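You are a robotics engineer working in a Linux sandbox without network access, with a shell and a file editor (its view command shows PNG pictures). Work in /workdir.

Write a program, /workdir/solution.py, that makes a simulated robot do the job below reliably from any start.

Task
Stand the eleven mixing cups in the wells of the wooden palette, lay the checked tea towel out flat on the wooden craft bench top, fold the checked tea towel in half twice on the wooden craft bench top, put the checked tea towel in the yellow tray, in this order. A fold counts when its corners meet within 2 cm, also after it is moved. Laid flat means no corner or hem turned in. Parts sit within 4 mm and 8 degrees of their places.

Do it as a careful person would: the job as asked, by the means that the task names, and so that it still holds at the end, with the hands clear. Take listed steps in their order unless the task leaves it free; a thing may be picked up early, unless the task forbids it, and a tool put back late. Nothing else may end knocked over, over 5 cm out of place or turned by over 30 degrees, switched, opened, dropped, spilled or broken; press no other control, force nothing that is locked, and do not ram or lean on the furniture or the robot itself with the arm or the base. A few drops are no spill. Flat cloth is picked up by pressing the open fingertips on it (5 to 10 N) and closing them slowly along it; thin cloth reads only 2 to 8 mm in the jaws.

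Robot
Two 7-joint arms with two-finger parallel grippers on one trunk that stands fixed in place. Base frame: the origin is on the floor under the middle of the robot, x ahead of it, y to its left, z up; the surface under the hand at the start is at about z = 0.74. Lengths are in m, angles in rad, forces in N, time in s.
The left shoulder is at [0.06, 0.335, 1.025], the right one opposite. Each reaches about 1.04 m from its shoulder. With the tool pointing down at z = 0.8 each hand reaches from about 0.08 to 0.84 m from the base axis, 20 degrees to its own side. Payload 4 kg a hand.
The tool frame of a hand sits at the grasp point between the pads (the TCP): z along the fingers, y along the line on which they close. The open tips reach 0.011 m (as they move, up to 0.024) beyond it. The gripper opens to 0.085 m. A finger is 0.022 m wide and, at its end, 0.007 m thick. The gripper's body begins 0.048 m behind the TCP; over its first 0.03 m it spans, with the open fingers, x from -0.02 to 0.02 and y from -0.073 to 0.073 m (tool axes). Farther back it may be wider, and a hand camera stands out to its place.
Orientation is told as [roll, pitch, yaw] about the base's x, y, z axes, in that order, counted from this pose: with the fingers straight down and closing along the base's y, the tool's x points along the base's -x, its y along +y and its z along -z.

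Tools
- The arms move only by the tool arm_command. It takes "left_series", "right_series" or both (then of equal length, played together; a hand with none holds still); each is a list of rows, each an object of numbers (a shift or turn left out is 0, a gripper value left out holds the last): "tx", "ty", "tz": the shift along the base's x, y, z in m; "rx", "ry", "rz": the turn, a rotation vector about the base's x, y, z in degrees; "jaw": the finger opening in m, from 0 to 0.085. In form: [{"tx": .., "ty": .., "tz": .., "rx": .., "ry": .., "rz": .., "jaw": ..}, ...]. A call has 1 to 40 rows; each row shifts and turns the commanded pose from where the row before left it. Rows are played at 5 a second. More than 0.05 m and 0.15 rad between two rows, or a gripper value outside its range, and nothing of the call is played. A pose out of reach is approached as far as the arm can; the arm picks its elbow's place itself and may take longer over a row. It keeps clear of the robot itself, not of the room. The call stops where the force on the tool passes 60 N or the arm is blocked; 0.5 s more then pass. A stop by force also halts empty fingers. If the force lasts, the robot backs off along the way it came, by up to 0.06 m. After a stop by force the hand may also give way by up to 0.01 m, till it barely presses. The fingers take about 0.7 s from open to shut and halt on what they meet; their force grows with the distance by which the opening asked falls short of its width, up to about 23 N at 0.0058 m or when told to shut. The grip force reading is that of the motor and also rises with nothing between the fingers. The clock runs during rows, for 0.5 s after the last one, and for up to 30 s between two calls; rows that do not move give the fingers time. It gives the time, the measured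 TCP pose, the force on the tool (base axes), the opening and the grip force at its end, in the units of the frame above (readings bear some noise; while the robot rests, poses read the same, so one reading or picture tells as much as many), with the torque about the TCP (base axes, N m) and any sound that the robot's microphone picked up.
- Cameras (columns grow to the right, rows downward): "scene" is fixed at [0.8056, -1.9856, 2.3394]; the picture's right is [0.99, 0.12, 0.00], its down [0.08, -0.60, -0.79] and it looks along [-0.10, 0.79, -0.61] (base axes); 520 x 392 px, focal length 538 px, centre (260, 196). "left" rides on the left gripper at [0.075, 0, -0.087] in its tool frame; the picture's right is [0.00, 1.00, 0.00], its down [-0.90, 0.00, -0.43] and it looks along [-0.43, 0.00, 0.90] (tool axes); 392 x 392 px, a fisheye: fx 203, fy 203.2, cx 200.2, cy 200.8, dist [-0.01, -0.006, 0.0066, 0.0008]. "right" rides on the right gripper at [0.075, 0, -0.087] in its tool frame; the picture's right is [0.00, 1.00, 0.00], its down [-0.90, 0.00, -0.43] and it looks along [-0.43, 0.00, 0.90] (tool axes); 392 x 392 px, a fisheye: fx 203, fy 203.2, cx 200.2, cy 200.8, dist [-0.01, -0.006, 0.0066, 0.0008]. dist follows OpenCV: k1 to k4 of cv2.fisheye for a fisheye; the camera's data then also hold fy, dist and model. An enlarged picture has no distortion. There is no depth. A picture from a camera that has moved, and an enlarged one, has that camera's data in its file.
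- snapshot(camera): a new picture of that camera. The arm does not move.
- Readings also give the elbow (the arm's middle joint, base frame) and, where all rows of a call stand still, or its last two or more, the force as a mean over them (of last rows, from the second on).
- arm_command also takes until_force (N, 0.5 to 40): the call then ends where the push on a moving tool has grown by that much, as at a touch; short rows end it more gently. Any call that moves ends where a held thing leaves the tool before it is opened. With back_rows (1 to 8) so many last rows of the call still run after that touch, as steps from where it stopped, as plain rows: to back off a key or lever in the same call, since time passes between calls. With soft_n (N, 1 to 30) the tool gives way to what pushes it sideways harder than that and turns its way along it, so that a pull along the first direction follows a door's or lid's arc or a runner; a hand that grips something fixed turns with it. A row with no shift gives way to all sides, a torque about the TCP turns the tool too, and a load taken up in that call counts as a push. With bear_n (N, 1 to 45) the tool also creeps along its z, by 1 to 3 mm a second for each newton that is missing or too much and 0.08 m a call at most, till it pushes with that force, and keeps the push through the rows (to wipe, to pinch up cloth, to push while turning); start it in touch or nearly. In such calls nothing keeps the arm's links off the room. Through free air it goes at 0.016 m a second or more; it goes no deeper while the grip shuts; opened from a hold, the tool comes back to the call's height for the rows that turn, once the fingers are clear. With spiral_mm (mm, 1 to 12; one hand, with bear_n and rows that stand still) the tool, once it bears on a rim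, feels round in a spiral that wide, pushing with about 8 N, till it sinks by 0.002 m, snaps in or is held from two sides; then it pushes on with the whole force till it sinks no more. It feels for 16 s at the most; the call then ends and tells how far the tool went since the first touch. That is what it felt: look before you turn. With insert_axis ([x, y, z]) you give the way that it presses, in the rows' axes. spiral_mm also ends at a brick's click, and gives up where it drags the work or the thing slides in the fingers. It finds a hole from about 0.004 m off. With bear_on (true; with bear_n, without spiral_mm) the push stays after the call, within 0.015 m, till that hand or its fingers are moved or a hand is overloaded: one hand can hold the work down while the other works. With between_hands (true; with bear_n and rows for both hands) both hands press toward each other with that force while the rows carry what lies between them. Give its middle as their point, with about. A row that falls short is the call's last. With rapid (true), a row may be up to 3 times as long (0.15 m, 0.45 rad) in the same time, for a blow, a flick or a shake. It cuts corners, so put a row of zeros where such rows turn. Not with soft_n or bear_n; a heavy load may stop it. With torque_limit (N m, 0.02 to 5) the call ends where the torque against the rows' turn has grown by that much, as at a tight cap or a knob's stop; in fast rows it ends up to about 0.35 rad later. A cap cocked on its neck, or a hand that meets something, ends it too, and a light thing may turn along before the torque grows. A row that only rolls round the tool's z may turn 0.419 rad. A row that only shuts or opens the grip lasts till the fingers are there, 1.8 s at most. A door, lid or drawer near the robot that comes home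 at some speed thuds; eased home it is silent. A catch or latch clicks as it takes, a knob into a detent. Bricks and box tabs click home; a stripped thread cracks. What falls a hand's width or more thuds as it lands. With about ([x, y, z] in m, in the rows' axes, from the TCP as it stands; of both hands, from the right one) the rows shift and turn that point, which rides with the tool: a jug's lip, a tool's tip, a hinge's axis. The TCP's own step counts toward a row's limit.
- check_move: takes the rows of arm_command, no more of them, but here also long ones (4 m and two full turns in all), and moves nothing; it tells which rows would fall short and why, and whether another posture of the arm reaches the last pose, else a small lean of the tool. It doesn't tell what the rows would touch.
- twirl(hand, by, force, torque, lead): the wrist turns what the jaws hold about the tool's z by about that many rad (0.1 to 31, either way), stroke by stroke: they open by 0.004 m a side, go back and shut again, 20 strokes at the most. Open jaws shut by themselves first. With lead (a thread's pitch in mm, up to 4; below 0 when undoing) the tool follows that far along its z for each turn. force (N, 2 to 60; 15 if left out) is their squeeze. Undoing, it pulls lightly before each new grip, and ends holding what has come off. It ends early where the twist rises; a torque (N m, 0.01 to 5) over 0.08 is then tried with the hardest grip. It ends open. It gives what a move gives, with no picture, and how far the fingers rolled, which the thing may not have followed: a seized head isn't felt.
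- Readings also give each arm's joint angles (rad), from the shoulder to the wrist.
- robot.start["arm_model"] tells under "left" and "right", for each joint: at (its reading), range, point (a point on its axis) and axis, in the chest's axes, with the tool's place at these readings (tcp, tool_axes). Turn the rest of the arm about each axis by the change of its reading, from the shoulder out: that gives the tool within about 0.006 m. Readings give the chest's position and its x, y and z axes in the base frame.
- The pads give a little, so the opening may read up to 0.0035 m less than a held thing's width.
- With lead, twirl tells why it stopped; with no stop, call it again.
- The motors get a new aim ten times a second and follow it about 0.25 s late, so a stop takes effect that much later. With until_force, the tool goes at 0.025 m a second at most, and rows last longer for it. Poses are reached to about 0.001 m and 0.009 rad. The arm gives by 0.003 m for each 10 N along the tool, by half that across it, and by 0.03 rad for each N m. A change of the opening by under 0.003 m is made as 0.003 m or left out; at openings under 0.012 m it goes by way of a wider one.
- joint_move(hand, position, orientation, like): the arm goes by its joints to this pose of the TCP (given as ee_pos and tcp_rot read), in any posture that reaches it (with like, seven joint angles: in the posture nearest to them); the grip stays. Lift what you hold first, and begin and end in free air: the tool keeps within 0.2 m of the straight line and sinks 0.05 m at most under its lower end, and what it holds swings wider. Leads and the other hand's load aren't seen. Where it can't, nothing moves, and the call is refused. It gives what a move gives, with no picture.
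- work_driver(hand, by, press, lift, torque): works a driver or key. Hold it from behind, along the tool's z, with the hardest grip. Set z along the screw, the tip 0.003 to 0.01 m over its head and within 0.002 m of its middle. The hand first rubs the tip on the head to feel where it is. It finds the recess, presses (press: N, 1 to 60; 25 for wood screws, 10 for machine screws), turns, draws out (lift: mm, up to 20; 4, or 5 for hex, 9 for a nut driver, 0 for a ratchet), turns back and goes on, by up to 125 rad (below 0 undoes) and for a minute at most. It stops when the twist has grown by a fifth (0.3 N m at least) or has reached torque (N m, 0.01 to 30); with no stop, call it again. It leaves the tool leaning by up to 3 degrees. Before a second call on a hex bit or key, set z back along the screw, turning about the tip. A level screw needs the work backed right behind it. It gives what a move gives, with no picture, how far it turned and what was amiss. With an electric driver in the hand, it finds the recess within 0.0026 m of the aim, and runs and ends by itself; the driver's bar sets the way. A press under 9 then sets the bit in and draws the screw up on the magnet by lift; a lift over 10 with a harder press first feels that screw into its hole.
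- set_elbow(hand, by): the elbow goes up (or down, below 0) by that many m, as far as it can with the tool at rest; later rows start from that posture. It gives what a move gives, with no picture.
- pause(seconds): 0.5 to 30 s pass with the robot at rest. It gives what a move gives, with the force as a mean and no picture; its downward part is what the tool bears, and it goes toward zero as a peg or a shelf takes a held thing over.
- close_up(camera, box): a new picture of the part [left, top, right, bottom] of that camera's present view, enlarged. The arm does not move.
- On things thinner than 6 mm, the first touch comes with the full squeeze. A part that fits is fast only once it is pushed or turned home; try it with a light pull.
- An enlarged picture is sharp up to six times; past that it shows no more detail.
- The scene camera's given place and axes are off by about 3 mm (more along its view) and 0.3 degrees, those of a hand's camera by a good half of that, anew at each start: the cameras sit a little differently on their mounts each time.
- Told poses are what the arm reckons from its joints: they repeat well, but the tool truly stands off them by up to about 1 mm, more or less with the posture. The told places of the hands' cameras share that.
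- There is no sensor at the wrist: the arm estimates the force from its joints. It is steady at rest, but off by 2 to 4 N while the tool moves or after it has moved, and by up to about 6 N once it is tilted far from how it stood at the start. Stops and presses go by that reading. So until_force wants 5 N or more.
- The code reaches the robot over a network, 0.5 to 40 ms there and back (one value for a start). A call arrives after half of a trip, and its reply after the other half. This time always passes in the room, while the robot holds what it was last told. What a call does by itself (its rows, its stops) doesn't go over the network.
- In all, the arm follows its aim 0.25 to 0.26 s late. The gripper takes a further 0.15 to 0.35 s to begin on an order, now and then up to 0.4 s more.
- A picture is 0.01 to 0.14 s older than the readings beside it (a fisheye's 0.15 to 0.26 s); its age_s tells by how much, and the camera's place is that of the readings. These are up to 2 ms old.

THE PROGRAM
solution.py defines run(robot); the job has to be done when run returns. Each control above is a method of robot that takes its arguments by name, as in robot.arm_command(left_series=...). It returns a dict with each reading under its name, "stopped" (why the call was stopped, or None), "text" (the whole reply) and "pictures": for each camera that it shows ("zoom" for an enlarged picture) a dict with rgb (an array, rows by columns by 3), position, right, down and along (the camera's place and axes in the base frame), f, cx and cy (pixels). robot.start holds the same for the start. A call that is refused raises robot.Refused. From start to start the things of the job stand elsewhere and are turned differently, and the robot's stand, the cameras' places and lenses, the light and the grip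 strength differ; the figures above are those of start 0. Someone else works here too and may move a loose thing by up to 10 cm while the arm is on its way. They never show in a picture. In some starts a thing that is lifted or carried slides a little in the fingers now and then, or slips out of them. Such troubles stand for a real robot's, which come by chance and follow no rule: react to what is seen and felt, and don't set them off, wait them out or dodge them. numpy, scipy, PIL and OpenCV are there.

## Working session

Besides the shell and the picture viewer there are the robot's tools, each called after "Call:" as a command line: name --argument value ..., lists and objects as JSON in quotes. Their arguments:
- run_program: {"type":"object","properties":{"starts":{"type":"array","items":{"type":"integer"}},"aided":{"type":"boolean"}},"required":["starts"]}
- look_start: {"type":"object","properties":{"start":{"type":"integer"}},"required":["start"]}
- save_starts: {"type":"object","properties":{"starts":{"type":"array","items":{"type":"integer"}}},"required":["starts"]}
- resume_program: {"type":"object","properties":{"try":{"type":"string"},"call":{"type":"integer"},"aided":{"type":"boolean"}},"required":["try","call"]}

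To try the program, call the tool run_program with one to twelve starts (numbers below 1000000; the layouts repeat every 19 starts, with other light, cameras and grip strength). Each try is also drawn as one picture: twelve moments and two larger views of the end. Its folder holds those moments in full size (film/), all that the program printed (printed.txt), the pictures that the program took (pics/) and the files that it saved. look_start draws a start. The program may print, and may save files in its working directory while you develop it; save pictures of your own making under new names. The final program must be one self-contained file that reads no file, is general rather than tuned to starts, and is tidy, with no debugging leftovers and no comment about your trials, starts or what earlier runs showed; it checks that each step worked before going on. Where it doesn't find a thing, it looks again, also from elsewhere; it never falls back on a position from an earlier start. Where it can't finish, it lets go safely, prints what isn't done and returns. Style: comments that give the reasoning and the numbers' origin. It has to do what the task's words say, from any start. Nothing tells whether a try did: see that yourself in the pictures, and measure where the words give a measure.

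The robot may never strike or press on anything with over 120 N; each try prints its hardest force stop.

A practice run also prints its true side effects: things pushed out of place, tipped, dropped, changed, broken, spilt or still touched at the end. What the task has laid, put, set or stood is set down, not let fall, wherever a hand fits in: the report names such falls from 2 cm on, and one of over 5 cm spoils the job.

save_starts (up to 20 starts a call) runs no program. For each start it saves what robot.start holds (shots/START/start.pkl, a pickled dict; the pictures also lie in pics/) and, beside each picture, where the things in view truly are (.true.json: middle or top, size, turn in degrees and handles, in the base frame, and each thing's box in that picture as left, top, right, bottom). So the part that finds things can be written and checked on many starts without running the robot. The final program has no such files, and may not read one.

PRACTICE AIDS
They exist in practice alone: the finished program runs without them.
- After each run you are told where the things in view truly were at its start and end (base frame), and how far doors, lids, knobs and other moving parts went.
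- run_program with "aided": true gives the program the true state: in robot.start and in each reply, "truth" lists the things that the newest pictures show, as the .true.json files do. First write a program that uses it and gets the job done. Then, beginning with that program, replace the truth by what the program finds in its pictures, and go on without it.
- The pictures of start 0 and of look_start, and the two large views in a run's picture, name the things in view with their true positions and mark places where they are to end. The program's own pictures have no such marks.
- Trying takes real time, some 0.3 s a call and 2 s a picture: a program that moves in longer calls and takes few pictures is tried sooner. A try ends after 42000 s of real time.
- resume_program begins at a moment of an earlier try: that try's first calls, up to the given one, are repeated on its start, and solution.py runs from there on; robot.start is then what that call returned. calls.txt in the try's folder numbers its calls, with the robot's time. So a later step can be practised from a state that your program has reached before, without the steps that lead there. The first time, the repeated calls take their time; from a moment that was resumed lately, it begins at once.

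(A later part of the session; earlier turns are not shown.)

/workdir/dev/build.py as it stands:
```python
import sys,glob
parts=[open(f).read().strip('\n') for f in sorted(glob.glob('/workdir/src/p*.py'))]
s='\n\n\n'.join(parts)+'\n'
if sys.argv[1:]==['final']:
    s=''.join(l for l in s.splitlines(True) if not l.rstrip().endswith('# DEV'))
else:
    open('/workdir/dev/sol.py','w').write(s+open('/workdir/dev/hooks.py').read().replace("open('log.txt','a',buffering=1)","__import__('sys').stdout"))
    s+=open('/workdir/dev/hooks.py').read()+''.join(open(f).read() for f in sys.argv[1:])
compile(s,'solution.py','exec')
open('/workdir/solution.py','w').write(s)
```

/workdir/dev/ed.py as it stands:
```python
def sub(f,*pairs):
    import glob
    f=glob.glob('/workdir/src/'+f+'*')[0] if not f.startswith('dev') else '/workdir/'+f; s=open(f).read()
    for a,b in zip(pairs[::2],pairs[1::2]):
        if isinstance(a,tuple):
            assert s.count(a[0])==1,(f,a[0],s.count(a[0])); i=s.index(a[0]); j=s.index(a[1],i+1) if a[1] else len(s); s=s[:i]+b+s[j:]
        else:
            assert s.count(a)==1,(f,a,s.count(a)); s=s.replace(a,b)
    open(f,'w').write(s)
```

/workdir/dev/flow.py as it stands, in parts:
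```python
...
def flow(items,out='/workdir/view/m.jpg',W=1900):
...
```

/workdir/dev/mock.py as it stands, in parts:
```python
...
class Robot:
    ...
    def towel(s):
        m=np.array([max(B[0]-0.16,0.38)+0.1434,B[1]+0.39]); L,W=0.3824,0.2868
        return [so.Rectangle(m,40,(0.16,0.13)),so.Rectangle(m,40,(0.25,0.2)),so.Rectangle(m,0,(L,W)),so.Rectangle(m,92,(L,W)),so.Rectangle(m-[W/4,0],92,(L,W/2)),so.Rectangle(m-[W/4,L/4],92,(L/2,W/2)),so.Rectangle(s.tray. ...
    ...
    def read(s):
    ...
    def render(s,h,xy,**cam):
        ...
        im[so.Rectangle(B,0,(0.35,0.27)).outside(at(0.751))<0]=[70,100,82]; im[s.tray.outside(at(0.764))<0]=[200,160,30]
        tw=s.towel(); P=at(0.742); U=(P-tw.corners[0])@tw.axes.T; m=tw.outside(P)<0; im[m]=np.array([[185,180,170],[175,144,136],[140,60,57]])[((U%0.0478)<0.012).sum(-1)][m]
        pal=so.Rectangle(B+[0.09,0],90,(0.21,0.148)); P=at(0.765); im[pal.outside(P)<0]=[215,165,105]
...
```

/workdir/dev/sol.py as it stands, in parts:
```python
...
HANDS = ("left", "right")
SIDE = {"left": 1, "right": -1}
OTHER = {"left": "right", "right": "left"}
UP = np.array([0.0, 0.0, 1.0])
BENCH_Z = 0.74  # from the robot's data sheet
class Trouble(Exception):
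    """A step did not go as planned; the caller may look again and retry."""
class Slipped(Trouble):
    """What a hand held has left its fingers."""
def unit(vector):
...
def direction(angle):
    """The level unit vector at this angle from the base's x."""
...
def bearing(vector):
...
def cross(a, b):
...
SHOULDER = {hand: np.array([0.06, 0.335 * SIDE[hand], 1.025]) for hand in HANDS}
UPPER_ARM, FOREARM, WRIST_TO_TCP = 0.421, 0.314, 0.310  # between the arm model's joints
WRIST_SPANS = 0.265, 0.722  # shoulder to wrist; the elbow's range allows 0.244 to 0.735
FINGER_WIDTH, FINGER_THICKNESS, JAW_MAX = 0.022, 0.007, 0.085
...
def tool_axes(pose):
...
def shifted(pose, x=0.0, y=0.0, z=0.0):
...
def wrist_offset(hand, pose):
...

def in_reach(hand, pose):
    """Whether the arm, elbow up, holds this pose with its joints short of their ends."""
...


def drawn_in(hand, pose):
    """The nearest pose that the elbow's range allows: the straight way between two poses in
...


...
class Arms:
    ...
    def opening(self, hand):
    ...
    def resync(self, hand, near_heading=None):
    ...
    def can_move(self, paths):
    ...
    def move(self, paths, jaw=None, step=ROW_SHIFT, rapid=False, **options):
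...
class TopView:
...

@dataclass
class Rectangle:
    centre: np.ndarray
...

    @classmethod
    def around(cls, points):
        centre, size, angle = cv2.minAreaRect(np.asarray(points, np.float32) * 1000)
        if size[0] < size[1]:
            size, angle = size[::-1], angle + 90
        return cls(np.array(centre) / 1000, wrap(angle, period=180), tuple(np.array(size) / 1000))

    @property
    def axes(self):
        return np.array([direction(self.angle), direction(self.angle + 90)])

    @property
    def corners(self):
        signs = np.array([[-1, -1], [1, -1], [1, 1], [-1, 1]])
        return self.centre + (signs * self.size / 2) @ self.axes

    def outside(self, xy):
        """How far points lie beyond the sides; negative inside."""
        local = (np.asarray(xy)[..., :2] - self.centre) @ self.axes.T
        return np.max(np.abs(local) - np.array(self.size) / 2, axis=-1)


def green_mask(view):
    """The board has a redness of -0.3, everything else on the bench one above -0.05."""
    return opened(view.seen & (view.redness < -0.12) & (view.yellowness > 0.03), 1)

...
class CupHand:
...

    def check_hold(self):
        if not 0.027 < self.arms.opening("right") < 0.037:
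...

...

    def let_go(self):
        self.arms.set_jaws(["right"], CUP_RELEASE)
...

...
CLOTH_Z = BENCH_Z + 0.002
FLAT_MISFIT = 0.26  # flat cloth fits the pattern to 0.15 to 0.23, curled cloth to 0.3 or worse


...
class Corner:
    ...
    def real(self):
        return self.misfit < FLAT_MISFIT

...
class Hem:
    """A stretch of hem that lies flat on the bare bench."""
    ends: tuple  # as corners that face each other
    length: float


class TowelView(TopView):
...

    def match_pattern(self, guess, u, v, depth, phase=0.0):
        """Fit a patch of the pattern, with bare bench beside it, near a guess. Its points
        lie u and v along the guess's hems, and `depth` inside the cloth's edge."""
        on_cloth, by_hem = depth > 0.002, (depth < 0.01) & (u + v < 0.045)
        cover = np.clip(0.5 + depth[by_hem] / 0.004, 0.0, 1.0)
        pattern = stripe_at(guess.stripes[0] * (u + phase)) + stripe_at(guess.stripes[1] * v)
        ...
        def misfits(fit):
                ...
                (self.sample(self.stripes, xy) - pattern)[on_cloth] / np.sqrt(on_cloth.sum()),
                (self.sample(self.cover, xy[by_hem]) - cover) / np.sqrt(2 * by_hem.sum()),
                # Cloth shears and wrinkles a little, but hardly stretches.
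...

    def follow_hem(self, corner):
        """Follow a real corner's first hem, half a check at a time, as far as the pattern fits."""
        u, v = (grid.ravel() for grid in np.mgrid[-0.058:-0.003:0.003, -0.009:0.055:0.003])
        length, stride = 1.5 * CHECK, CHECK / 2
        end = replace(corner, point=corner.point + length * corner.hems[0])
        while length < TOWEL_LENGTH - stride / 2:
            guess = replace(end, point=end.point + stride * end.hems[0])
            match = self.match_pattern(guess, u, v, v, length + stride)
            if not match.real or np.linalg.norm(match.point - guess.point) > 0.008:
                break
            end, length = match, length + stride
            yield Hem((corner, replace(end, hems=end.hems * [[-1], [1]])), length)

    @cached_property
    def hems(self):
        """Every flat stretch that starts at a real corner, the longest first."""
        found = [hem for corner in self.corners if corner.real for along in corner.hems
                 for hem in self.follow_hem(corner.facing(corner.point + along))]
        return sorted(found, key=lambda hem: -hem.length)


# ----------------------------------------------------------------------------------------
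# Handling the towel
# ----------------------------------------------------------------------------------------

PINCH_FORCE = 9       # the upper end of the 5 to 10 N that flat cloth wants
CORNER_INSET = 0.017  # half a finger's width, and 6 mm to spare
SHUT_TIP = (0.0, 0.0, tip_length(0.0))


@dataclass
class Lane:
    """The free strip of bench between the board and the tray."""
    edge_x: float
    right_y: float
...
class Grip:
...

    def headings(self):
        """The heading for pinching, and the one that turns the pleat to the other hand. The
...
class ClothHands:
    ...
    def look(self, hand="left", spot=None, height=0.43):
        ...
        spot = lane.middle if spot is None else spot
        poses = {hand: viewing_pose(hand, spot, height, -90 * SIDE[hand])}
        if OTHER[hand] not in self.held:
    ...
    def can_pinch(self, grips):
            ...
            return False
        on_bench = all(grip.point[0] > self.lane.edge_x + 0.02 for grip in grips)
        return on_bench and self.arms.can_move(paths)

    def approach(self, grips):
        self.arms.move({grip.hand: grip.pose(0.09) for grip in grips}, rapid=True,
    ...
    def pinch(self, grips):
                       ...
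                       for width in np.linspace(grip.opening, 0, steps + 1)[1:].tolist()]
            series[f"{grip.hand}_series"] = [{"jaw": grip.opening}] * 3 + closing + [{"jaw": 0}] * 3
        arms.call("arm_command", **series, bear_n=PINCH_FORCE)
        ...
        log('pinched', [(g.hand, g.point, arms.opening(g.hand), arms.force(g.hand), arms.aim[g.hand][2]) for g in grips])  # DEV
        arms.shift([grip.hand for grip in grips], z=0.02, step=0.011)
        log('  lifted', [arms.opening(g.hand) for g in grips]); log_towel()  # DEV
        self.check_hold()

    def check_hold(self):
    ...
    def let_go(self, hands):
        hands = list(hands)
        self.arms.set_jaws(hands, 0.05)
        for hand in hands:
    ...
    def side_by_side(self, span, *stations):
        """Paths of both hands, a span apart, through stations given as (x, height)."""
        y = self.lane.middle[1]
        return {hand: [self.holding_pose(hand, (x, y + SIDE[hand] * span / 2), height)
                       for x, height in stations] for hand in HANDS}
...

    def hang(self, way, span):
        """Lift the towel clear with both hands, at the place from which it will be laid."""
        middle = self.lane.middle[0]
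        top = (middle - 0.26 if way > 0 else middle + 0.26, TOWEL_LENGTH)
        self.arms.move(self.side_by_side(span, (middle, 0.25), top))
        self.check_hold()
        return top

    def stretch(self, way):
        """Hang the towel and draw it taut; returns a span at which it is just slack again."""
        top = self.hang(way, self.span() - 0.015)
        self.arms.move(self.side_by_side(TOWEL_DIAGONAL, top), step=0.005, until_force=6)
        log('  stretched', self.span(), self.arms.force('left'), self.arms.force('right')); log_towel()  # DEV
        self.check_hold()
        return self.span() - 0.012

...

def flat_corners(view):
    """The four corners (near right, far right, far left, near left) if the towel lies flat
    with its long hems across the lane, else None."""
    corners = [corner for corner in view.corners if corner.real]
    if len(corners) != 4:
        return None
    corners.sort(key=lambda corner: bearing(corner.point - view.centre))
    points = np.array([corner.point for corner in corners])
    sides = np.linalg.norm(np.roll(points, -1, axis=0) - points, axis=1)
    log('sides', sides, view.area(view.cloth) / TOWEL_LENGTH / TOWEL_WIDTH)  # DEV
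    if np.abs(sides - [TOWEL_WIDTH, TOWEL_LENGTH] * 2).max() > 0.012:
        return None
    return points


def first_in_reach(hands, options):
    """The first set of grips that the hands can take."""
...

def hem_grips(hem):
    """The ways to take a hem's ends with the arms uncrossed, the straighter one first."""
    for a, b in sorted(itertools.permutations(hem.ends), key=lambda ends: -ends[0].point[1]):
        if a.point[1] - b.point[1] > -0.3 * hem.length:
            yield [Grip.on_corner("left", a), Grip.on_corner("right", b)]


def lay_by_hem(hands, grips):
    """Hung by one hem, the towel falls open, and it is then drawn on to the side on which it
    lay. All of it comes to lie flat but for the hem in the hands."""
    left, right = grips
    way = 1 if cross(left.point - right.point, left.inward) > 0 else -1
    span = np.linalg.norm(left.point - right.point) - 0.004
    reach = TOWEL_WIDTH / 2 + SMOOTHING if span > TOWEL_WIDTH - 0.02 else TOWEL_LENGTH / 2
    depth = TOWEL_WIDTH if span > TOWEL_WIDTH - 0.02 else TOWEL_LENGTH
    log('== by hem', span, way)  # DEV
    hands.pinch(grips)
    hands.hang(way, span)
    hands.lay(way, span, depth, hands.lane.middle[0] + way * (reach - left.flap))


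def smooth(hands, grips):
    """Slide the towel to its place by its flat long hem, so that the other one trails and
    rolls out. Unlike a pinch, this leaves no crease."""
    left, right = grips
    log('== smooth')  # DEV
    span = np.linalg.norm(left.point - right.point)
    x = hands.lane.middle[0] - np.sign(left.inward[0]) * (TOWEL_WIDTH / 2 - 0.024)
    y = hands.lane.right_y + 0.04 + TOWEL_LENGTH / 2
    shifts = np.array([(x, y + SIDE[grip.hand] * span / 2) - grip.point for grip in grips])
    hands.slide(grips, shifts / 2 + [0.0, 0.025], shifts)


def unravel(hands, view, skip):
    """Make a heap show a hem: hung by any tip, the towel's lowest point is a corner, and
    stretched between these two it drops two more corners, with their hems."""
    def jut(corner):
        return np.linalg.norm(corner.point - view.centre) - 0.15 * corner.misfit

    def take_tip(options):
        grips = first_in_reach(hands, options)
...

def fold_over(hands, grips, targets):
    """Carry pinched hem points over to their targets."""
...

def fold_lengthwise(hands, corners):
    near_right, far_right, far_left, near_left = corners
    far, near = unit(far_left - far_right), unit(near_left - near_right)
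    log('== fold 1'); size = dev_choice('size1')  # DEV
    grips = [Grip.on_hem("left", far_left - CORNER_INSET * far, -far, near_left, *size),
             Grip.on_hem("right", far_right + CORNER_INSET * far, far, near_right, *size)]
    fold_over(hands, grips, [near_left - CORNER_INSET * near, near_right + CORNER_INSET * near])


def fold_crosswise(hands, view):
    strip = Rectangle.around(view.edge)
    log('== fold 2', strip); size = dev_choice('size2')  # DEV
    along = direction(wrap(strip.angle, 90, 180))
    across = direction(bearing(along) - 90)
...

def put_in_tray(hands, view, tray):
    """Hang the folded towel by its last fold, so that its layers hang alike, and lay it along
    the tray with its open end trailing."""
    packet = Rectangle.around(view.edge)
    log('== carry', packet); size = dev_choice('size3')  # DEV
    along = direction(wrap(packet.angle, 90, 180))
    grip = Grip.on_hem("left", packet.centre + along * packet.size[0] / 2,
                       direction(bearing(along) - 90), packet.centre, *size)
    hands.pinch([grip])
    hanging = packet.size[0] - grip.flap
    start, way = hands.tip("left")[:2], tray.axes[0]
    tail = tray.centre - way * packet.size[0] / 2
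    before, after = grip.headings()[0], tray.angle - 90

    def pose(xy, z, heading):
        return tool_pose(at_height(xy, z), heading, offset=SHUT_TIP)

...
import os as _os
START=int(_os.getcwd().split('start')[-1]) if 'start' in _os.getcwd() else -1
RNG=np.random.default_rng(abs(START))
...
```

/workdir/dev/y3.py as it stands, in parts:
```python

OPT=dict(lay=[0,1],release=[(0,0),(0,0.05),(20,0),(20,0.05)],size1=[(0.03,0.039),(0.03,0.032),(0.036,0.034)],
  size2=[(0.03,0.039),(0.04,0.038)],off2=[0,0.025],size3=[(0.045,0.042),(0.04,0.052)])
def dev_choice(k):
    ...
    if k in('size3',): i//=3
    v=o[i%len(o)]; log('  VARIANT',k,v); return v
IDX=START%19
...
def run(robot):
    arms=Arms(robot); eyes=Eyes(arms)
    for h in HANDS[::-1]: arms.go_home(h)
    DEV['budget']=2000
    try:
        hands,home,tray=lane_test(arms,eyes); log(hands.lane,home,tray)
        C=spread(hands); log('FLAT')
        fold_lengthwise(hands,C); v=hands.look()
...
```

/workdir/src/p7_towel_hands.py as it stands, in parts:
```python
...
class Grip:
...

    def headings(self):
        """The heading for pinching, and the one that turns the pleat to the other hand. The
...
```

```bash
cd /workdir
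python3 - <<'E'
import sys; sys.path.insert(0,'dev')
from ed import sub
sub('p1',('def in_reach','def drawn_in'),'''def elbow_offset(wrist):
    """Where the elbow is when it points upward; both as seen from the shoulder."""
    span, along = np.linalg.norm(wrist), unit(wrist)
    cosine = min((UPPER_ARM ** 2 + span ** 2 - FOREARM ** 2) / (2 * UPPER_ARM * span), 1.0)
    return UPPER_ARM * (cosine * along + np.sqrt(1 - cosine ** 2) * unit(UP - along[2] * along))


def in_reach(hand, pose):
    """Whether the arm, elbow up, holds this pose with its joints short of their ends."""
    wrist = wrist_offset(hand, pose)
    bend = np.arccos(np.clip(unit(wrist - elbow_offset(wrist)) @ tool_axes(pose)[:, 2], -1, 1))
    return WRIST_SPANS[0] < np.linalg.norm(wrist) < WRIST_SPANS[1] and bend < 1.9  # of 2.04 rad


def clearance(poses):
    """The gap between the two arms, whose own guard lets the cameras touch. Each arm is a
    chain of balls of 0.045 m radius; the one for the camera reaches 0.095 m from the axis."""
    balls = []
    for hand, pose in poses.items():
        wrist = wrist_offset(hand, pose)
        palm, camera = pose[:3] + [[0.0, 0.0, -0.05], [0.05, 0.0, -0.1]] @ tool_axes(pose).T
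        joints = [palm, SHOULDER[hand] + wrist, SHOULDER[hand] + elbow_offset(wrist), SHOULDER[hand]]
        balls.append(np.vstack([camera, *(np.linspace(a, b, 12) for a, b in zip(joints, joints[1:]))]))
    return np.linalg.norm(balls[0][:, None] - balls[1], axis=-1).min() - 2 * 0.045


''')
sub('p6','FLAT_MISFIT = 0.26  # flat cloth fits the pattern to 0.15 to 0.23, curled cloth to 0.3 or worse\n','''# The pattern's misfit is 0.06 to 0.13 at a flat corner and up to 0.2 at a wavy one. Where a
# fold only looks like a corner, it is 0.22 or more.
FLAT_MISFIT, REAL_MISFIT = 0.14, 0.21
''','return self.misfit < FLAT_MISFIT','return self.misfit < REAL_MISFIT',
'''    """A stretch of hem that lies flat on the bare bench."""
    ends: tuple  # as corners that face each other
    length: float
''','''    """A stretch of hem by which the towel can be lifted."""
    ends: tuple  # as corners that face each other; the first one is real
    length: float

    @property
    def flat(self):
        return self.ends[1].real
''',
('    def match_pattern','        cover = np.clip'),'''    def match_pattern(self, guess, u, v, depth, phase=0.0):
        """Fit a patch of the pattern, and any bare bench beside it, near a guess. Its points
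        lie u and v along the guess's hems, and `depth` inside the cloth's edge."""
        on_cloth, by_hem = depth > 0.002, (depth < 0.01) & (u + v < 0.045) & (depth.min() < 0)
''',
'np.sqrt(2 * by_hem.sum())','np.sqrt(2 * by_hem.sum() + 1)',
('    def follow_hem',None),'''    def follow_hem(self, corner):
        """Follow a real corner's first hem, half a check at a time, as far as the pattern fits,
        and yield the stretches that end beside the bare bench. If nothing lies across the hem,
        the one to the crumpled tip at its other end comes last."""
        u, v = (grid.ravel() for grid in np.mgrid[-0.058:-0.003:0.003, 0.003:0.058:0.003])
        length, stride = 1.5 * CHECK, CHECK / 2
        end = replace(corner, point=corner.point + length * corner.hems[0])
        while length < TOWEL_LENGTH - stride / 2:
            guess = replace(end, point=end.point + stride * end.hems[0])
            match = self.match_pattern(guess, u, v, v, length + stride)
            if match.misfit > 0.3 or np.linalg.norm(match.point - guess.point) > 0.008:
                break
            end, length = match, length + stride
            if end.real and self.is_bare(end.point - [[0.005, 0.01], [0.03, 0.01]] @ end.hems):
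                yield Hem((corner, replace(end, hems=end.hems * [[-1], [1]])), length)
        for tip in self.corners:
            chord = tip.point - corner.point
            distance = np.linalg.norm(chord)
            if not tip.real and length < distance < TOWEL_LENGTH + 0.02 \\
                    and chord @ corner.hems[0] > distance * np.cos(np.radians(14)):
                beside = np.linspace(corner.point, tip.point, 10) - 0.02 * corner.hems[1]
                if length > 0.6 * distance or self.is_bare(beside):
                    yield Hem((corner, tip), distance)

    def is_bare(self, points):
        return self.sample(self.cover, points).mean() < 0.25

    @cached_property
    def hems(self):
        """The best first; a crumpled end counts as much as one and a half checks less."""
        found = [hem for corner in self.corners if corner.real for along in corner.hems
                 for hem in self.follow_hem(corner.facing(corner.point + along))]
        return sorted(found, key=lambda hem: -hem.length - 1.5 * CHECK * hem.flat)
''')
sub('p7',('    @property\n    def middle','@dataclass\nclass Grip'),'''    @property
    def middle(self):
        return np.array([self.place(TOWEL_LENGTH)[0], (self.right_y + self.left_y) / 2])

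    def place(self, depth):
        """Where the flat towel's centre belongs if it measures `depth` along x: clear of the
        bench's edge and the robot, within reach of upright hands, and next to the board."""
        spare = (TOWEL_LENGTH - depth) / 4
        return np.array([max(self.edge_x + 0.025, 0.36) + spare + depth / 2,
                         self.right_y + 0.04 + TOWEL_LENGTH / 2])

    def track(self, span):
        """The y nearest to the robot's middle at which hands this far apart have room."""
        half = min(span / 2 + 0.045, (self.left_y - self.right_y) / 2)
        return np.clip(0.0, self.right_y + half, self.left_y - half)


''',
('    @classmethod\n    def on_hem','    def headings'),'''    @classmethod
    def on_hem(cls, hand, hem_point, along, cloth_point, opening, flap):
        """One finger behind the other as seen from the hem."""
        inward = np.sign(cross(along, cloth_point - hem_point)) * direction(bearing(along) + 90)
        return cls(hand, hem_point + (flap - opening / 2) * inward, along, inward, opening, flap)

    @classmethod
    def on_tip(cls, hand, corner):
        """Crosswise, where the tip is wide enough for both fingers. This crumples it, but
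        takes hold of any number of layers."""
        return cls(hand, corner.point + 0.04 * corner.inward, corner.inward, np.zeros(2), 0.055)

    @classmethod
    def on_corner(cls, hand, corner):
        if not corner.real:
            return cls.on_tip(hand, corner)
        along, across = corner.hems
        return cls.on_hem(hand, corner.point + CORNER_INSET * along, along, corner.point + across, *DEV['size0'])

''',
('        on_bench = all(','    def approach'),'''        if len(grips) == 2 and clearance({hand: path[-1] for hand, path in paths.items()}) < 0.015:
            return False
        on_bench = all(grip.point[0] > self.lane.edge_x + 0.025 for grip in grips)
        return on_bench and self.arms.can_move(paths)

''',
'''[{"jaw": grip.opening}] * 3 + closing''','''[{"jaw": grip.opening}] * 6 + closing''',
'''        arms.shift([grip.hand for grip in grips], z=0.02, step=0.011)
        log('  lifted', [arms.opening(g.hand) for g in grips]); log_towel()  # DEV
        self.check_hold()
''','''        self.check_hold(0.0013)
        arms.shift([grip.hand for grip in grips], z=0.02, step=0.011)
        log('  lifted', [arms.opening(g.hand) for g in grips])  # DEV
        self.check_hold(0.0013)
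''',
('    def check_hold','    def let_go'),'''    def check_hold(self, least=0.0005):
        """A full pleat keeps the jaws 1.5 mm or more apart; empty, they read 0."""
        for hand in self.held:
            if self.arms.opening(hand) < least:
                raise Slipped(f"the {hand} hand holds no cloth")

''',
'self.arms.set_jaws(hands, 0.05)','self.arms.set_jaws(hands, 0.06)',
'''        y = self.lane.middle[1]
        return {hand: [self.holding_pose''','''        y = self.lane.track(span)
        return {hand: [self.holding_pose''',
('    def hang(self','    def stretch'),'''    def hang(self, way, span):
        """Lift the towel clear with both hands, at the place from which it will be laid. The
        hands swing into line about their middle, so that they keep their distance."""
        middle = self.lane.middle[0]
        top = (middle - 0.24 if way > 0 else middle + 0.27, TOWEL_LENGTH)
        paths = self.side_by_side(span, (middle, 0.25), top)
        halfway = {hand: (self.arms.aim[hand] + paths[hand][0]) / 2 for hand in HANDS}
        apart = (halfway["left"] - halfway["right"])[:3]
        for hand in HANDS:
            paths[hand].insert(0, shifted(halfway[hand], *SIDE[hand] * (span * unit(apart) - apart) / 2))
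        self.arms.move(paths)
        self.check_hold()

''',
'''        top = self.hang(way, self.span() - 0.015)
        self.arms.move(self.side_by_side(TOWEL_DIAGONAL, top), step=0.005, until_force=6)
''','''        self.hang(way, max(self.span() - 0.015, LEAST_SPAN))
        more = (TOWEL_DIAGONAL - self.span()) / 2
        self.arms.move({hand: self.holding_pose(hand, self.tip(hand)[:2] + [0, SIDE[hand] * more], TOWEL_LENGTH)
                        for hand in HANDS}, step=0.005, until_force=6)
''',
'''        return self.span() - 0.012''','''        return max(self.span() - 0.012, LEAST_SPAN)''',
'SHUT_TIP = ','LEAST_SPAN = 0.21     # at 0.185 m the two cameras touch\nSHUT_TIP = ',
'''        poses = {hand: viewing_pose(hand, spot, height, -90 * SIDE[hand])}''','''        poses = {hand: viewing_pose(hand, spot, height, -90 * SIDE[hand])}''')
sub('p8',('def flat_corners','def first_in_reach'),'''def flat_corners(view):
    """The four corners (near right, far right, far left, near left) if the towel lies flat:
    each shows its pattern, and each hem has its full length. Else None."""
    corners = [corner.point for corner in view.corners if corner.misfit < FLAT_MISFIT]
    if len(corners) != 4:
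        return None
    corners = np.array(sorted(corners, key=lambda point: bearing(point - view.centre)))
    sides = np.sort(np.linalg.norm(np.roll(corners, -1, axis=0) - corners, axis=1))
    shown = view.area(view.cloth) / (TOWEL_LENGTH * TOWEL_WIDTH)
    log('sides', sides, shown)  # DEV
    short = np.max(np.repeat([TOWEL_WIDTH, TOWEL_LENGTH], 2) - sides)
    return corners if short < 0.01 and shown > 0.95 else None


''',
('def hem_grips','def fold_over'),'''def hem_grips(hem):
    """The ways to take a hem's ends with the arms uncrossed. For a hem that runs away from the
    robot, the arm on its side of the lane has the most room at the near end."""
    chord, middle = hem.ends[0].point - hem.ends[1].point, hem.ends[0].point + hem.ends[1].point
    order = 1 if chord[1] - 0.3 * np.sign(middle[1]) * chord[0] > 0 else -1
    for left, right in (hem.ends[::order], hem.ends[::-order]):
        grips = [Grip.on_corner("left", left), Grip.on_corner("right", right)]
        apart = grips[0].point - grips[1].point
        if apart[1] > -0.3 * hem.length and np.linalg.norm(apart) > LEAST_SPAN - 0.005:
            yield grips


def lay_by_hem(hands, grips):
    """Hung by one hem, the towel falls open, and it is then drawn on to the side on which it
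    lay. All of it comes to lie flat but for the hem in the hands."""
    left, right = grips
    way = 1 if cross(left.point - right.point, left.inward + right.inward) > 0 else -1
    span = max(np.linalg.norm(left.point - right.point) - 0.004, LEAST_SPAN)
    log('== by hem', round(span,3), way, [(g.opening, g.flap) for g in grips])  # DEV
    hands.pinch(grips)
    if left.flap and right.flap:
        hands.hang(way, span)
    else:  # a crumpled end may hide any length of hem
        span = hands.stretch(way)
    depth = TOWEL_WIDTH if span > TOWEL_WIDTH - 0.02 else TOWEL_LENGTH
    beyond = depth / 2 + SMOOTHING - max(left.flap, right.flap)
    hands.lay(way, span, depth, hands.lane.place(depth)[0] + way * beyond)


def smooth(hands, view):
    """Slide a nearly flat towel by the hem that lies best, so that the opposite one trails and
    rolls out; unlike a pinch, this leaves no crease. Returns whether it could be done."""
    if view.area(view.cloth) < 0.62 * TOWEL_LENGTH * TOWEL_WIDTH:
        return False
    flat = flat_corners(view) is not None
    for hem in view.hems:
        if not hem.flat or abs(hem.ends[0].hems[0][1]) < 0.9:
            continue
        breadth, depth = (TOWEL_LENGTH, TOWEL_WIDTH)[::1 if hem.length > 6.2 * CHECK else -1]
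        along, across = hem.ends[0].hems
        square = np.array([[0, np.sign(along[1])], [np.sign(across[0]), 0]])
        goal = hands.lane.place(depth) - np.array([breadth, depth]) / 2 @ square
        if hem.length < breadth - 0.01:  # it must be laid again, which is easiest where it is
            goal[1] = hem.ends[0].point[1]
        pull = (hem.ends[0].point - goal) @ square[1]
        if flat and pull < 0:
            continue
        if not flat:
            goal -= max(SMOOTHING - 0.01 - pull, 0) * square[1]
        grips = first_in_reach(hands, hem_grips(hem))
        if grips and goal[0] > hands.lane.edge_x:
            log('== smooth', round(hem.length/CHECK,1), goal - hem.ends[0].point)  # DEV
            points = np.array([grip.point for grip in grips])
            along = unit(hem.ends[1].point - hem.ends[0].point)
            on_cloth = (points - hem.ends[0].point) @ np.transpose([along, unit(across - across @ along * along)])
            shifts = goal + on_cloth @ square - points
            hands.slide(grips, shifts / 2 - 0.025 * square[0], shifts)
            return True
    return False


def take_tip(hands, options):
    grips = first_in_reach(hands, ([Grip.on_tip(hand, tip)] for hand, tip in options))
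    if not grips:
        raise Trouble("no tip of the towel is within reach")
    if not hands.held:
        hands.rest(OTHER[grips[0].hand])
    hands.pinch(grips)


def take_heap(hands, view, skip):
    """By the tip that most likely is a corner, or after a failure by the next best."""
    def jut(corner):
        return np.linalg.norm(corner.point - view.centre) - 0.15 * corner.misfit

    log('== unravel')  # DEV
    options = [(hand, corner) for corner in sorted(view.corners, key=jut, reverse=True)
               for hand in (HANDS if corner.point[1] > view.centre[1] else HANDS[::-1])]
    take_tip(hands, options[2 * skip:] + options)


def unravel(hands):
    """Make the towel in one hand show a hem. Its lowest point is a corner, and stretched
    between the hand and that corner it drops two more corners, with their hems."""
    (first,) = hands.held
    start, end = hands.trail(first)
    trailing = hands.look(OTHER[first], start + 0.35 * (end - start), 0.33).corners
    trailing.sort(key=lambda corner: corner.point @ unit(end - start) - 0.05 * corner.real)
    take_tip(hands, [(OTHER[first], corner) for corner in trailing[:2]])
    hands.lay(1, hands.stretch(1), TOWEL_WIDTH, hands.lane.middle[0] + 0.13)


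def recover(hands, keep):
    """After a failed step, free the hands; with `keep`, one that has a good hold keeps it."""
    for hand in sorted(hands.held, key=hands.arms.opening):
        if hands.arms.opening(hand) < 0.0013 or len(hands.held) == 2:
            hands.let_go([hand])
    for hand in list(hands.held):
        hanging = hands.tip(hand)[2] > BENCH_Z + 0.05
        if hanging:
            hands.rest(OTHER[hand])
        if hanging and not keep:  # stretched out, it offers a corner at its trailing end
            middle = hands.lane.middle
            hands.arms.move({hand: [hands.holding_pose(hand, middle - [0.15, 0], 0.4),
                                    hands.holding_pose(hand, middle + [0.18, 0], 0.03)]})
        if not (hanging and keep):
            hands.let_go([hand])


def spread(hands):
    """Get the towel flat and into its place, and return its corners."""
    misses = slides = 0
    for _ in range(40):
        try:
            recover(hands, keep=misses == 1)
            if not hands.held:
                view = hands.look()
                corners = flat_corners(view)
                if corners is not None:
                    place = hands.lane.place(np.linalg.norm(corners[1] - corners[0]))
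                    if np.linalg.norm(corners.mean(axis=0) - place) < 0.025 or slides > 2:
                        return corners
                else: dev_budget()  # DEV
                DEV['size0'] = dev_choice('size0')  # DEV
                slides += 1
                if (slides == 1 or corners is not None) and smooth(hands, view):
                    continue
                slides = 0
                grips = first_in_reach(hands, (grips for hem in view.hems[misses:]
                                               for grips in hem_grips(hem)))
                if grips:
                    lay_by_hem(hands, grips)
                else:
                    take_heap(hands, view, misses)
            if hands.held:
                misses += 1
                unravel(hands)
            misses = 0
        except Trouble as trouble:
            log('TROUBLE', trouble)  # DEV
            misses += 1
    raise Trouble("the towel does not lie flat")


''',
('def fold_lengthwise','def fold_crosswise'),'''def fold_lengthwise(hands, corners):
    log('== fold 1'); size = dev_choice('size1')  # DEV
    for order in ((2, 1, 3, 0), (3, 0, 2, 1)):
        left, right, left_goal, right_goal = corners[list(order)]
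        along, goal_along = unit(left - right), unit(left_goal - right_goal)
        grips = [Grip.on_hem("left", left - CORNER_INSET * along, -along, left_goal, *size),
                 Grip.on_hem("right", right + CORNER_INSET * along, along, right_goal, *size)]
        if hands.can_pinch(grips):
            break
    fold_over(hands, grips, [left_goal - CORNER_INSET * goal_along, right_goal + CORNER_INSET * goal_along])


''',
'''    hands.pinch(grips)
    paths = {}
''','''    if len(grips) == 2: lean = 0  # DEV
    hands.pinch(grips)
    paths = {}
''',
('def put_in_tray','    def pose(xy'),'''def put_in_tray(hands, view, tray):
    """Hang the folded towel by its last fold, so that its layers hang alike, and lay it along
    the tray with its open end trailing."""
    packet = Rectangle.around(view.edge)
    log('== carry', packet); size = dev_choice('size3')  # DEV
    side = np.argmax(np.abs(packet.axes[:, 1]))
    along, length = packet.axes[side] * np.sign(packet.axes[side, 1]), packet.size[side]
    grip = Grip.on_hem("left", packet.centre + along * length / 2,
                       direction(bearing(along) - 90), packet.centre, *size)
    hands.pinch([grip])
    hanging = length - grip.flap
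    start, way = hands.tip("left")[:2], tray.axes[side]
    tail = tray.centre - way * length / 2
    before, after = grip.headings()[0], bearing(way) - 90

''')
s=open('dev/y3.py').read()
s=s.replace("OPT=dict(lay=[0,1],release=[(0,0),(0,0.05),(20,0),(20,0.05)],size1=[(0.03,0.039),(0.03,0.032),(0.036,0.034)],","OPT=dict(lay=[1,0],size0=[(0.04,0.049),(0.05,0.046),(0.05,0.058)],release=[(0,0),(0,0.05),(25,0),(25,0.05)],size1=[(0.03,0.039),(0.04,0.048),(0.04,0.037)],")
s=s.replace("size2=[(0.03,0.039),(0.04,0.038)]","size2=[(0.04,0.049),(0.045,0.042)]").replace("size3=[(0.045,0.042),(0.04,0.052)]","size3=[(0.055,0.05),(0.045,0.057)]")
s=s.replace("    v=o[i%len(o)]","    if k=='size0': i=RNG.integers(3)\n    v=o[i%len(o)]")
s=s.replace("""    for h in HANDS[::-1]: arms.go_home(h)
    DEV['budget']=2000
    try:
        hands,home,tray=lane_test(arms,eyes); log(hands.lane,home,tray)
""","""    DEV['budget']=1900
    try:
        if arms.readings['t']>5:
            for h in HANDS: arms.resync(h,-90*SIDE[h])
            hands=ClothHands(eyes,Lane(0.352,-0.194,0.318)); home=Rectangle(np.array([0.554,0.276]),4.,TRAY_SIZE); tray=Rectangle(np.array([0.552,0.437]),3.8,TRAY_SIZE); DEV['budget']=600
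        else:
            for h in HANDS[::-1]: arms.go_home(h)
            hands,home,tray=lane_test(arms,eyes); log(hands.lane,home,tray)
""")
open('dev/y3.py','w').write(s)
sub('dev/hooks.py',"START=int(_os.getcwd().split('start')[-1]) if","START=int(__import__('re').findall(r'start(\\d+)',_os.getcwd())[0]) if")
E
sed -i 's/L,W=0.3824,0.2868/L,W=0.3904,0.2928/; s/(U%0.0478)<0.012/(U%0.0488)<0.0145/' dev/mock.py
python3 dev/build.py dev/y3.py && for s in 0 8; do N=200 python3 dev/mock.py $s 2>&1| grep -e '==' -e END -e TROUB -e mock -e Error -e line | cut -c1-100; done
cat > /tmp/t.py <<'E'
import sys,glob,pickle,re; sys.path.insert(0,'/workdir/dev')
import sol
from sol import *
from flow import flow
sol.log=lambda *a:None; DEV['size0']=(0.05,0.046)
class A: can_move=staticmethod(lambda p:True)
class E: arms=A
items=[]
for s in range(12):
    lane=eval(re.search(r'Lane\(.*?\)',open(f'runs/009_start{s}/log.txt').read()).group(0)); H=ClothHands(E,lane)
    for f in sorted(glob.glob(f'runs/009_start{s}/d*towel.pkl')):
        d=pickle.load(open(f,'rb'))
        if d['high'][1]-d['low'][1]<0.34 or d['pictures'][0]['position'][2]<1.12: continue
        v=TowelView(d['pictures'],d['low'],d['high'],d['edge_x']); im=v.rgb[...,::-1].copy()
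        px=lambda p: tuple(map(int,((np.asarray(p)-v.low)[::-1]/v.cell)))
        g=first_in_reach(H,(g for h in v.hems for g in hem_grips(h)))
        for c in v.corners: cv2.circle(im,px(c.point),6,(0,200,0) if c.real else (0,255,255),-1)
        for k in g or []:
            n=direction(bearing(k.along)+90)*k.opening/2; cv2.line(im,px(k.point-n),px(k.point+n),(255,0,0) if k.hand=='left' else (255,0,255),12)
        items.append(cv2.resize(im,None,fx=0.45,fy=0.45,interpolation=cv2.INTER_AREA))
flow(items)
E
python3 /tmp/t.py
```

```text
[29 29s 4r] == unravel
[60 71s 7r] == by hem 0.21 1 [(0.05, 0.046), (0.05, 0.046)]
[75 91s 8r] == smooth 6.0 [ 0.06   -0.0198]
[87 99s 10r] == by hem 0.328 1 [(0.04, 0.049), (0.04, 0.049)]
[101 121s 12r] == fold 1
[117 135s 14r] == fold 2 Rectangle(centre=array([0.4701, 0.0602]), angle=-87.96668434143066, size=(0
[144 162s 16r] == carry Rectangle(centre=array([ 0.4702, -0.0375]), angle=-87.99746680259705, size=(
mock time 180.20000000000005
[29 30s 3r] == unravel
[60 72s 6r] == by hem 0.21 -1 [(0.04, 0.049), (0.04, 0.049)]
[75 91s 7r] == smooth 6.0 [ 0.06   -0.0204]
[87 99s 9r] == by hem 0.328 1 [(0.05, 0.058), (0.05, 0.058)]
[101 120s 11r] == fold 1
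[117 134s 13r] == fold 2 Rectangle(centre=array([ 0.4702, -0.0898]), angle=-87.98337602615356, size=
[144 161s 16r] == carry Rectangle(centre=array([ 0.4701, -0.1875]), angle=-87.99044704437256, size=(
mock time 180.00000000000003
(814, 1862, 3)
```

View /workdir/view/m.jpg

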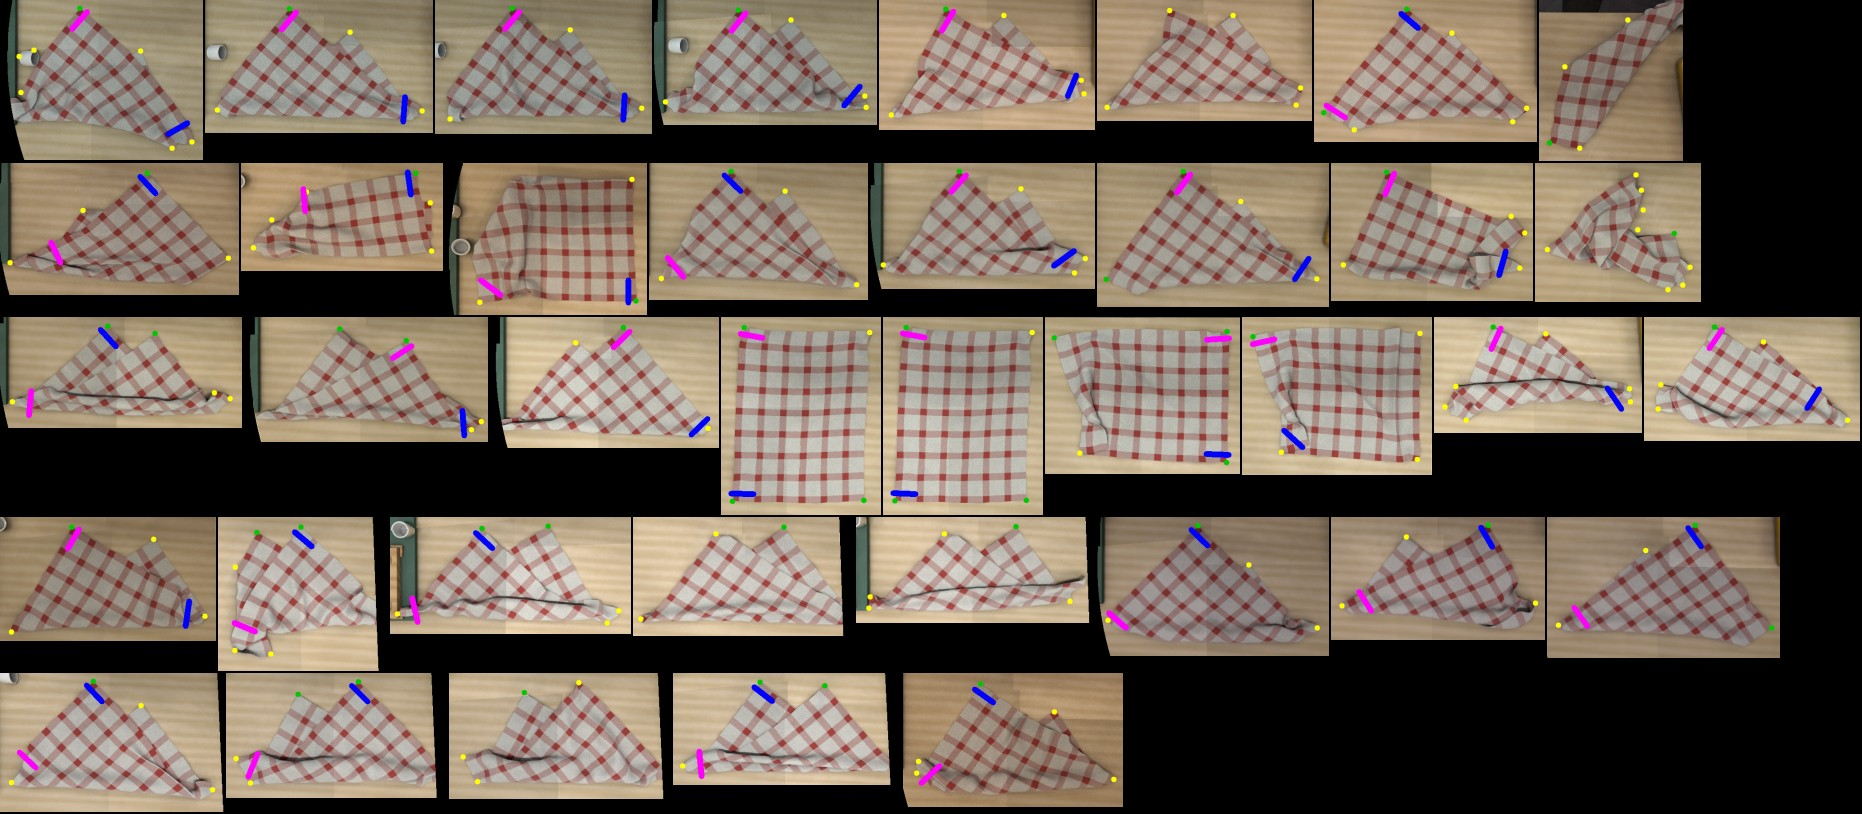

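```bash
cd /workdir && python3 - <<'E'
import sys; sys.path.insert(0,'dev')
from ed import sub
sub('p6',('        """The best first; a crumpled',None),'''        """The best first: a whole hem, else the longest; a crumpled end counts against it."""
        def merit(hem):
            end = hem.ends[1]
            whole = hem.flat and self.is_bare(end.point + [[-0.01, 0.01], [-0.01, 0.03]] @ end.hems)
            return hem.length + CHECK * (hem.flat + 2 * whole)

        found = [hem for corner in self.corners if corner.real for along in corner.hems
                 for hem in self.follow_hem(corner.facing(corner.point + along))]
        return sorted(found, key=merit, reverse=True)
''')
sub('p7','''        on_bench = all(grip.point[0] > self.lane.edge_x + 0.025 for grip in grips)
''','''        x, y = np.vstack([grip.fingers() for grip in grips]).T
        lane = self.lane
        on_bench = x.min() > lane.edge_x + 0.008 and lane.right_y < y.min() < y.max() < lane.left_y
''','''    def headings(self):''','''    def fingers(self):
        """Where the two open tips come down."""
        out = (self.opening + FINGER_THICKNESS) / 2 * direction(bearing(self.along) + 90)
        return self.point + [out, -out]

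    def headings(self):''')
s=open('src/p7_towel_hands.py').read().replace("lane.right_y < y.min() < y.max() < lane.left_y","lane.right_y + 0.01 < y.min() <= y.max() < lane.left_y - 0.01"); open('src/p7_towel_hands.py','w').write(s)
E
python3 dev/build.py dev/y3.py && for s in 1; do N=200 python3 dev/mock.py $s 2>&1| grep -e '==' -e END -e TROUB -e mock -e Error -e line | cut -c1-100; done; sed -n 72,76p runs/009_start6/calls.txt
```

```text
[29 29s 3r] == unravel
[60 71s 6r] == by hem 0.21 1 [(0.05, 0.046), (0.05, 0.046)]
[75 91s 7r] == smooth 6.0 [ 0.06   -0.0204]
[87 99s 9r] == by hem 0.255 1 [(0.05, 0.058), (0.05, 0.058)]
[101 119s 11r] == fold 1
[119 134s 12r] == fold 2 Rectangle(centre=array([ 0.4702, -0.0399]), angle=-88.00543081760406, size=
[144 160s 15r] == carry Rectangle(centre=array([ 0.4702, -0.1375]), angle=-88.02505099773407, size=(
mock time 179.00000000000009
72 109.1 s close_up
73 109.1 s close_up
74 109.1 s close_up
75 109.6 s check_move
76 113.2 s arm_command
```

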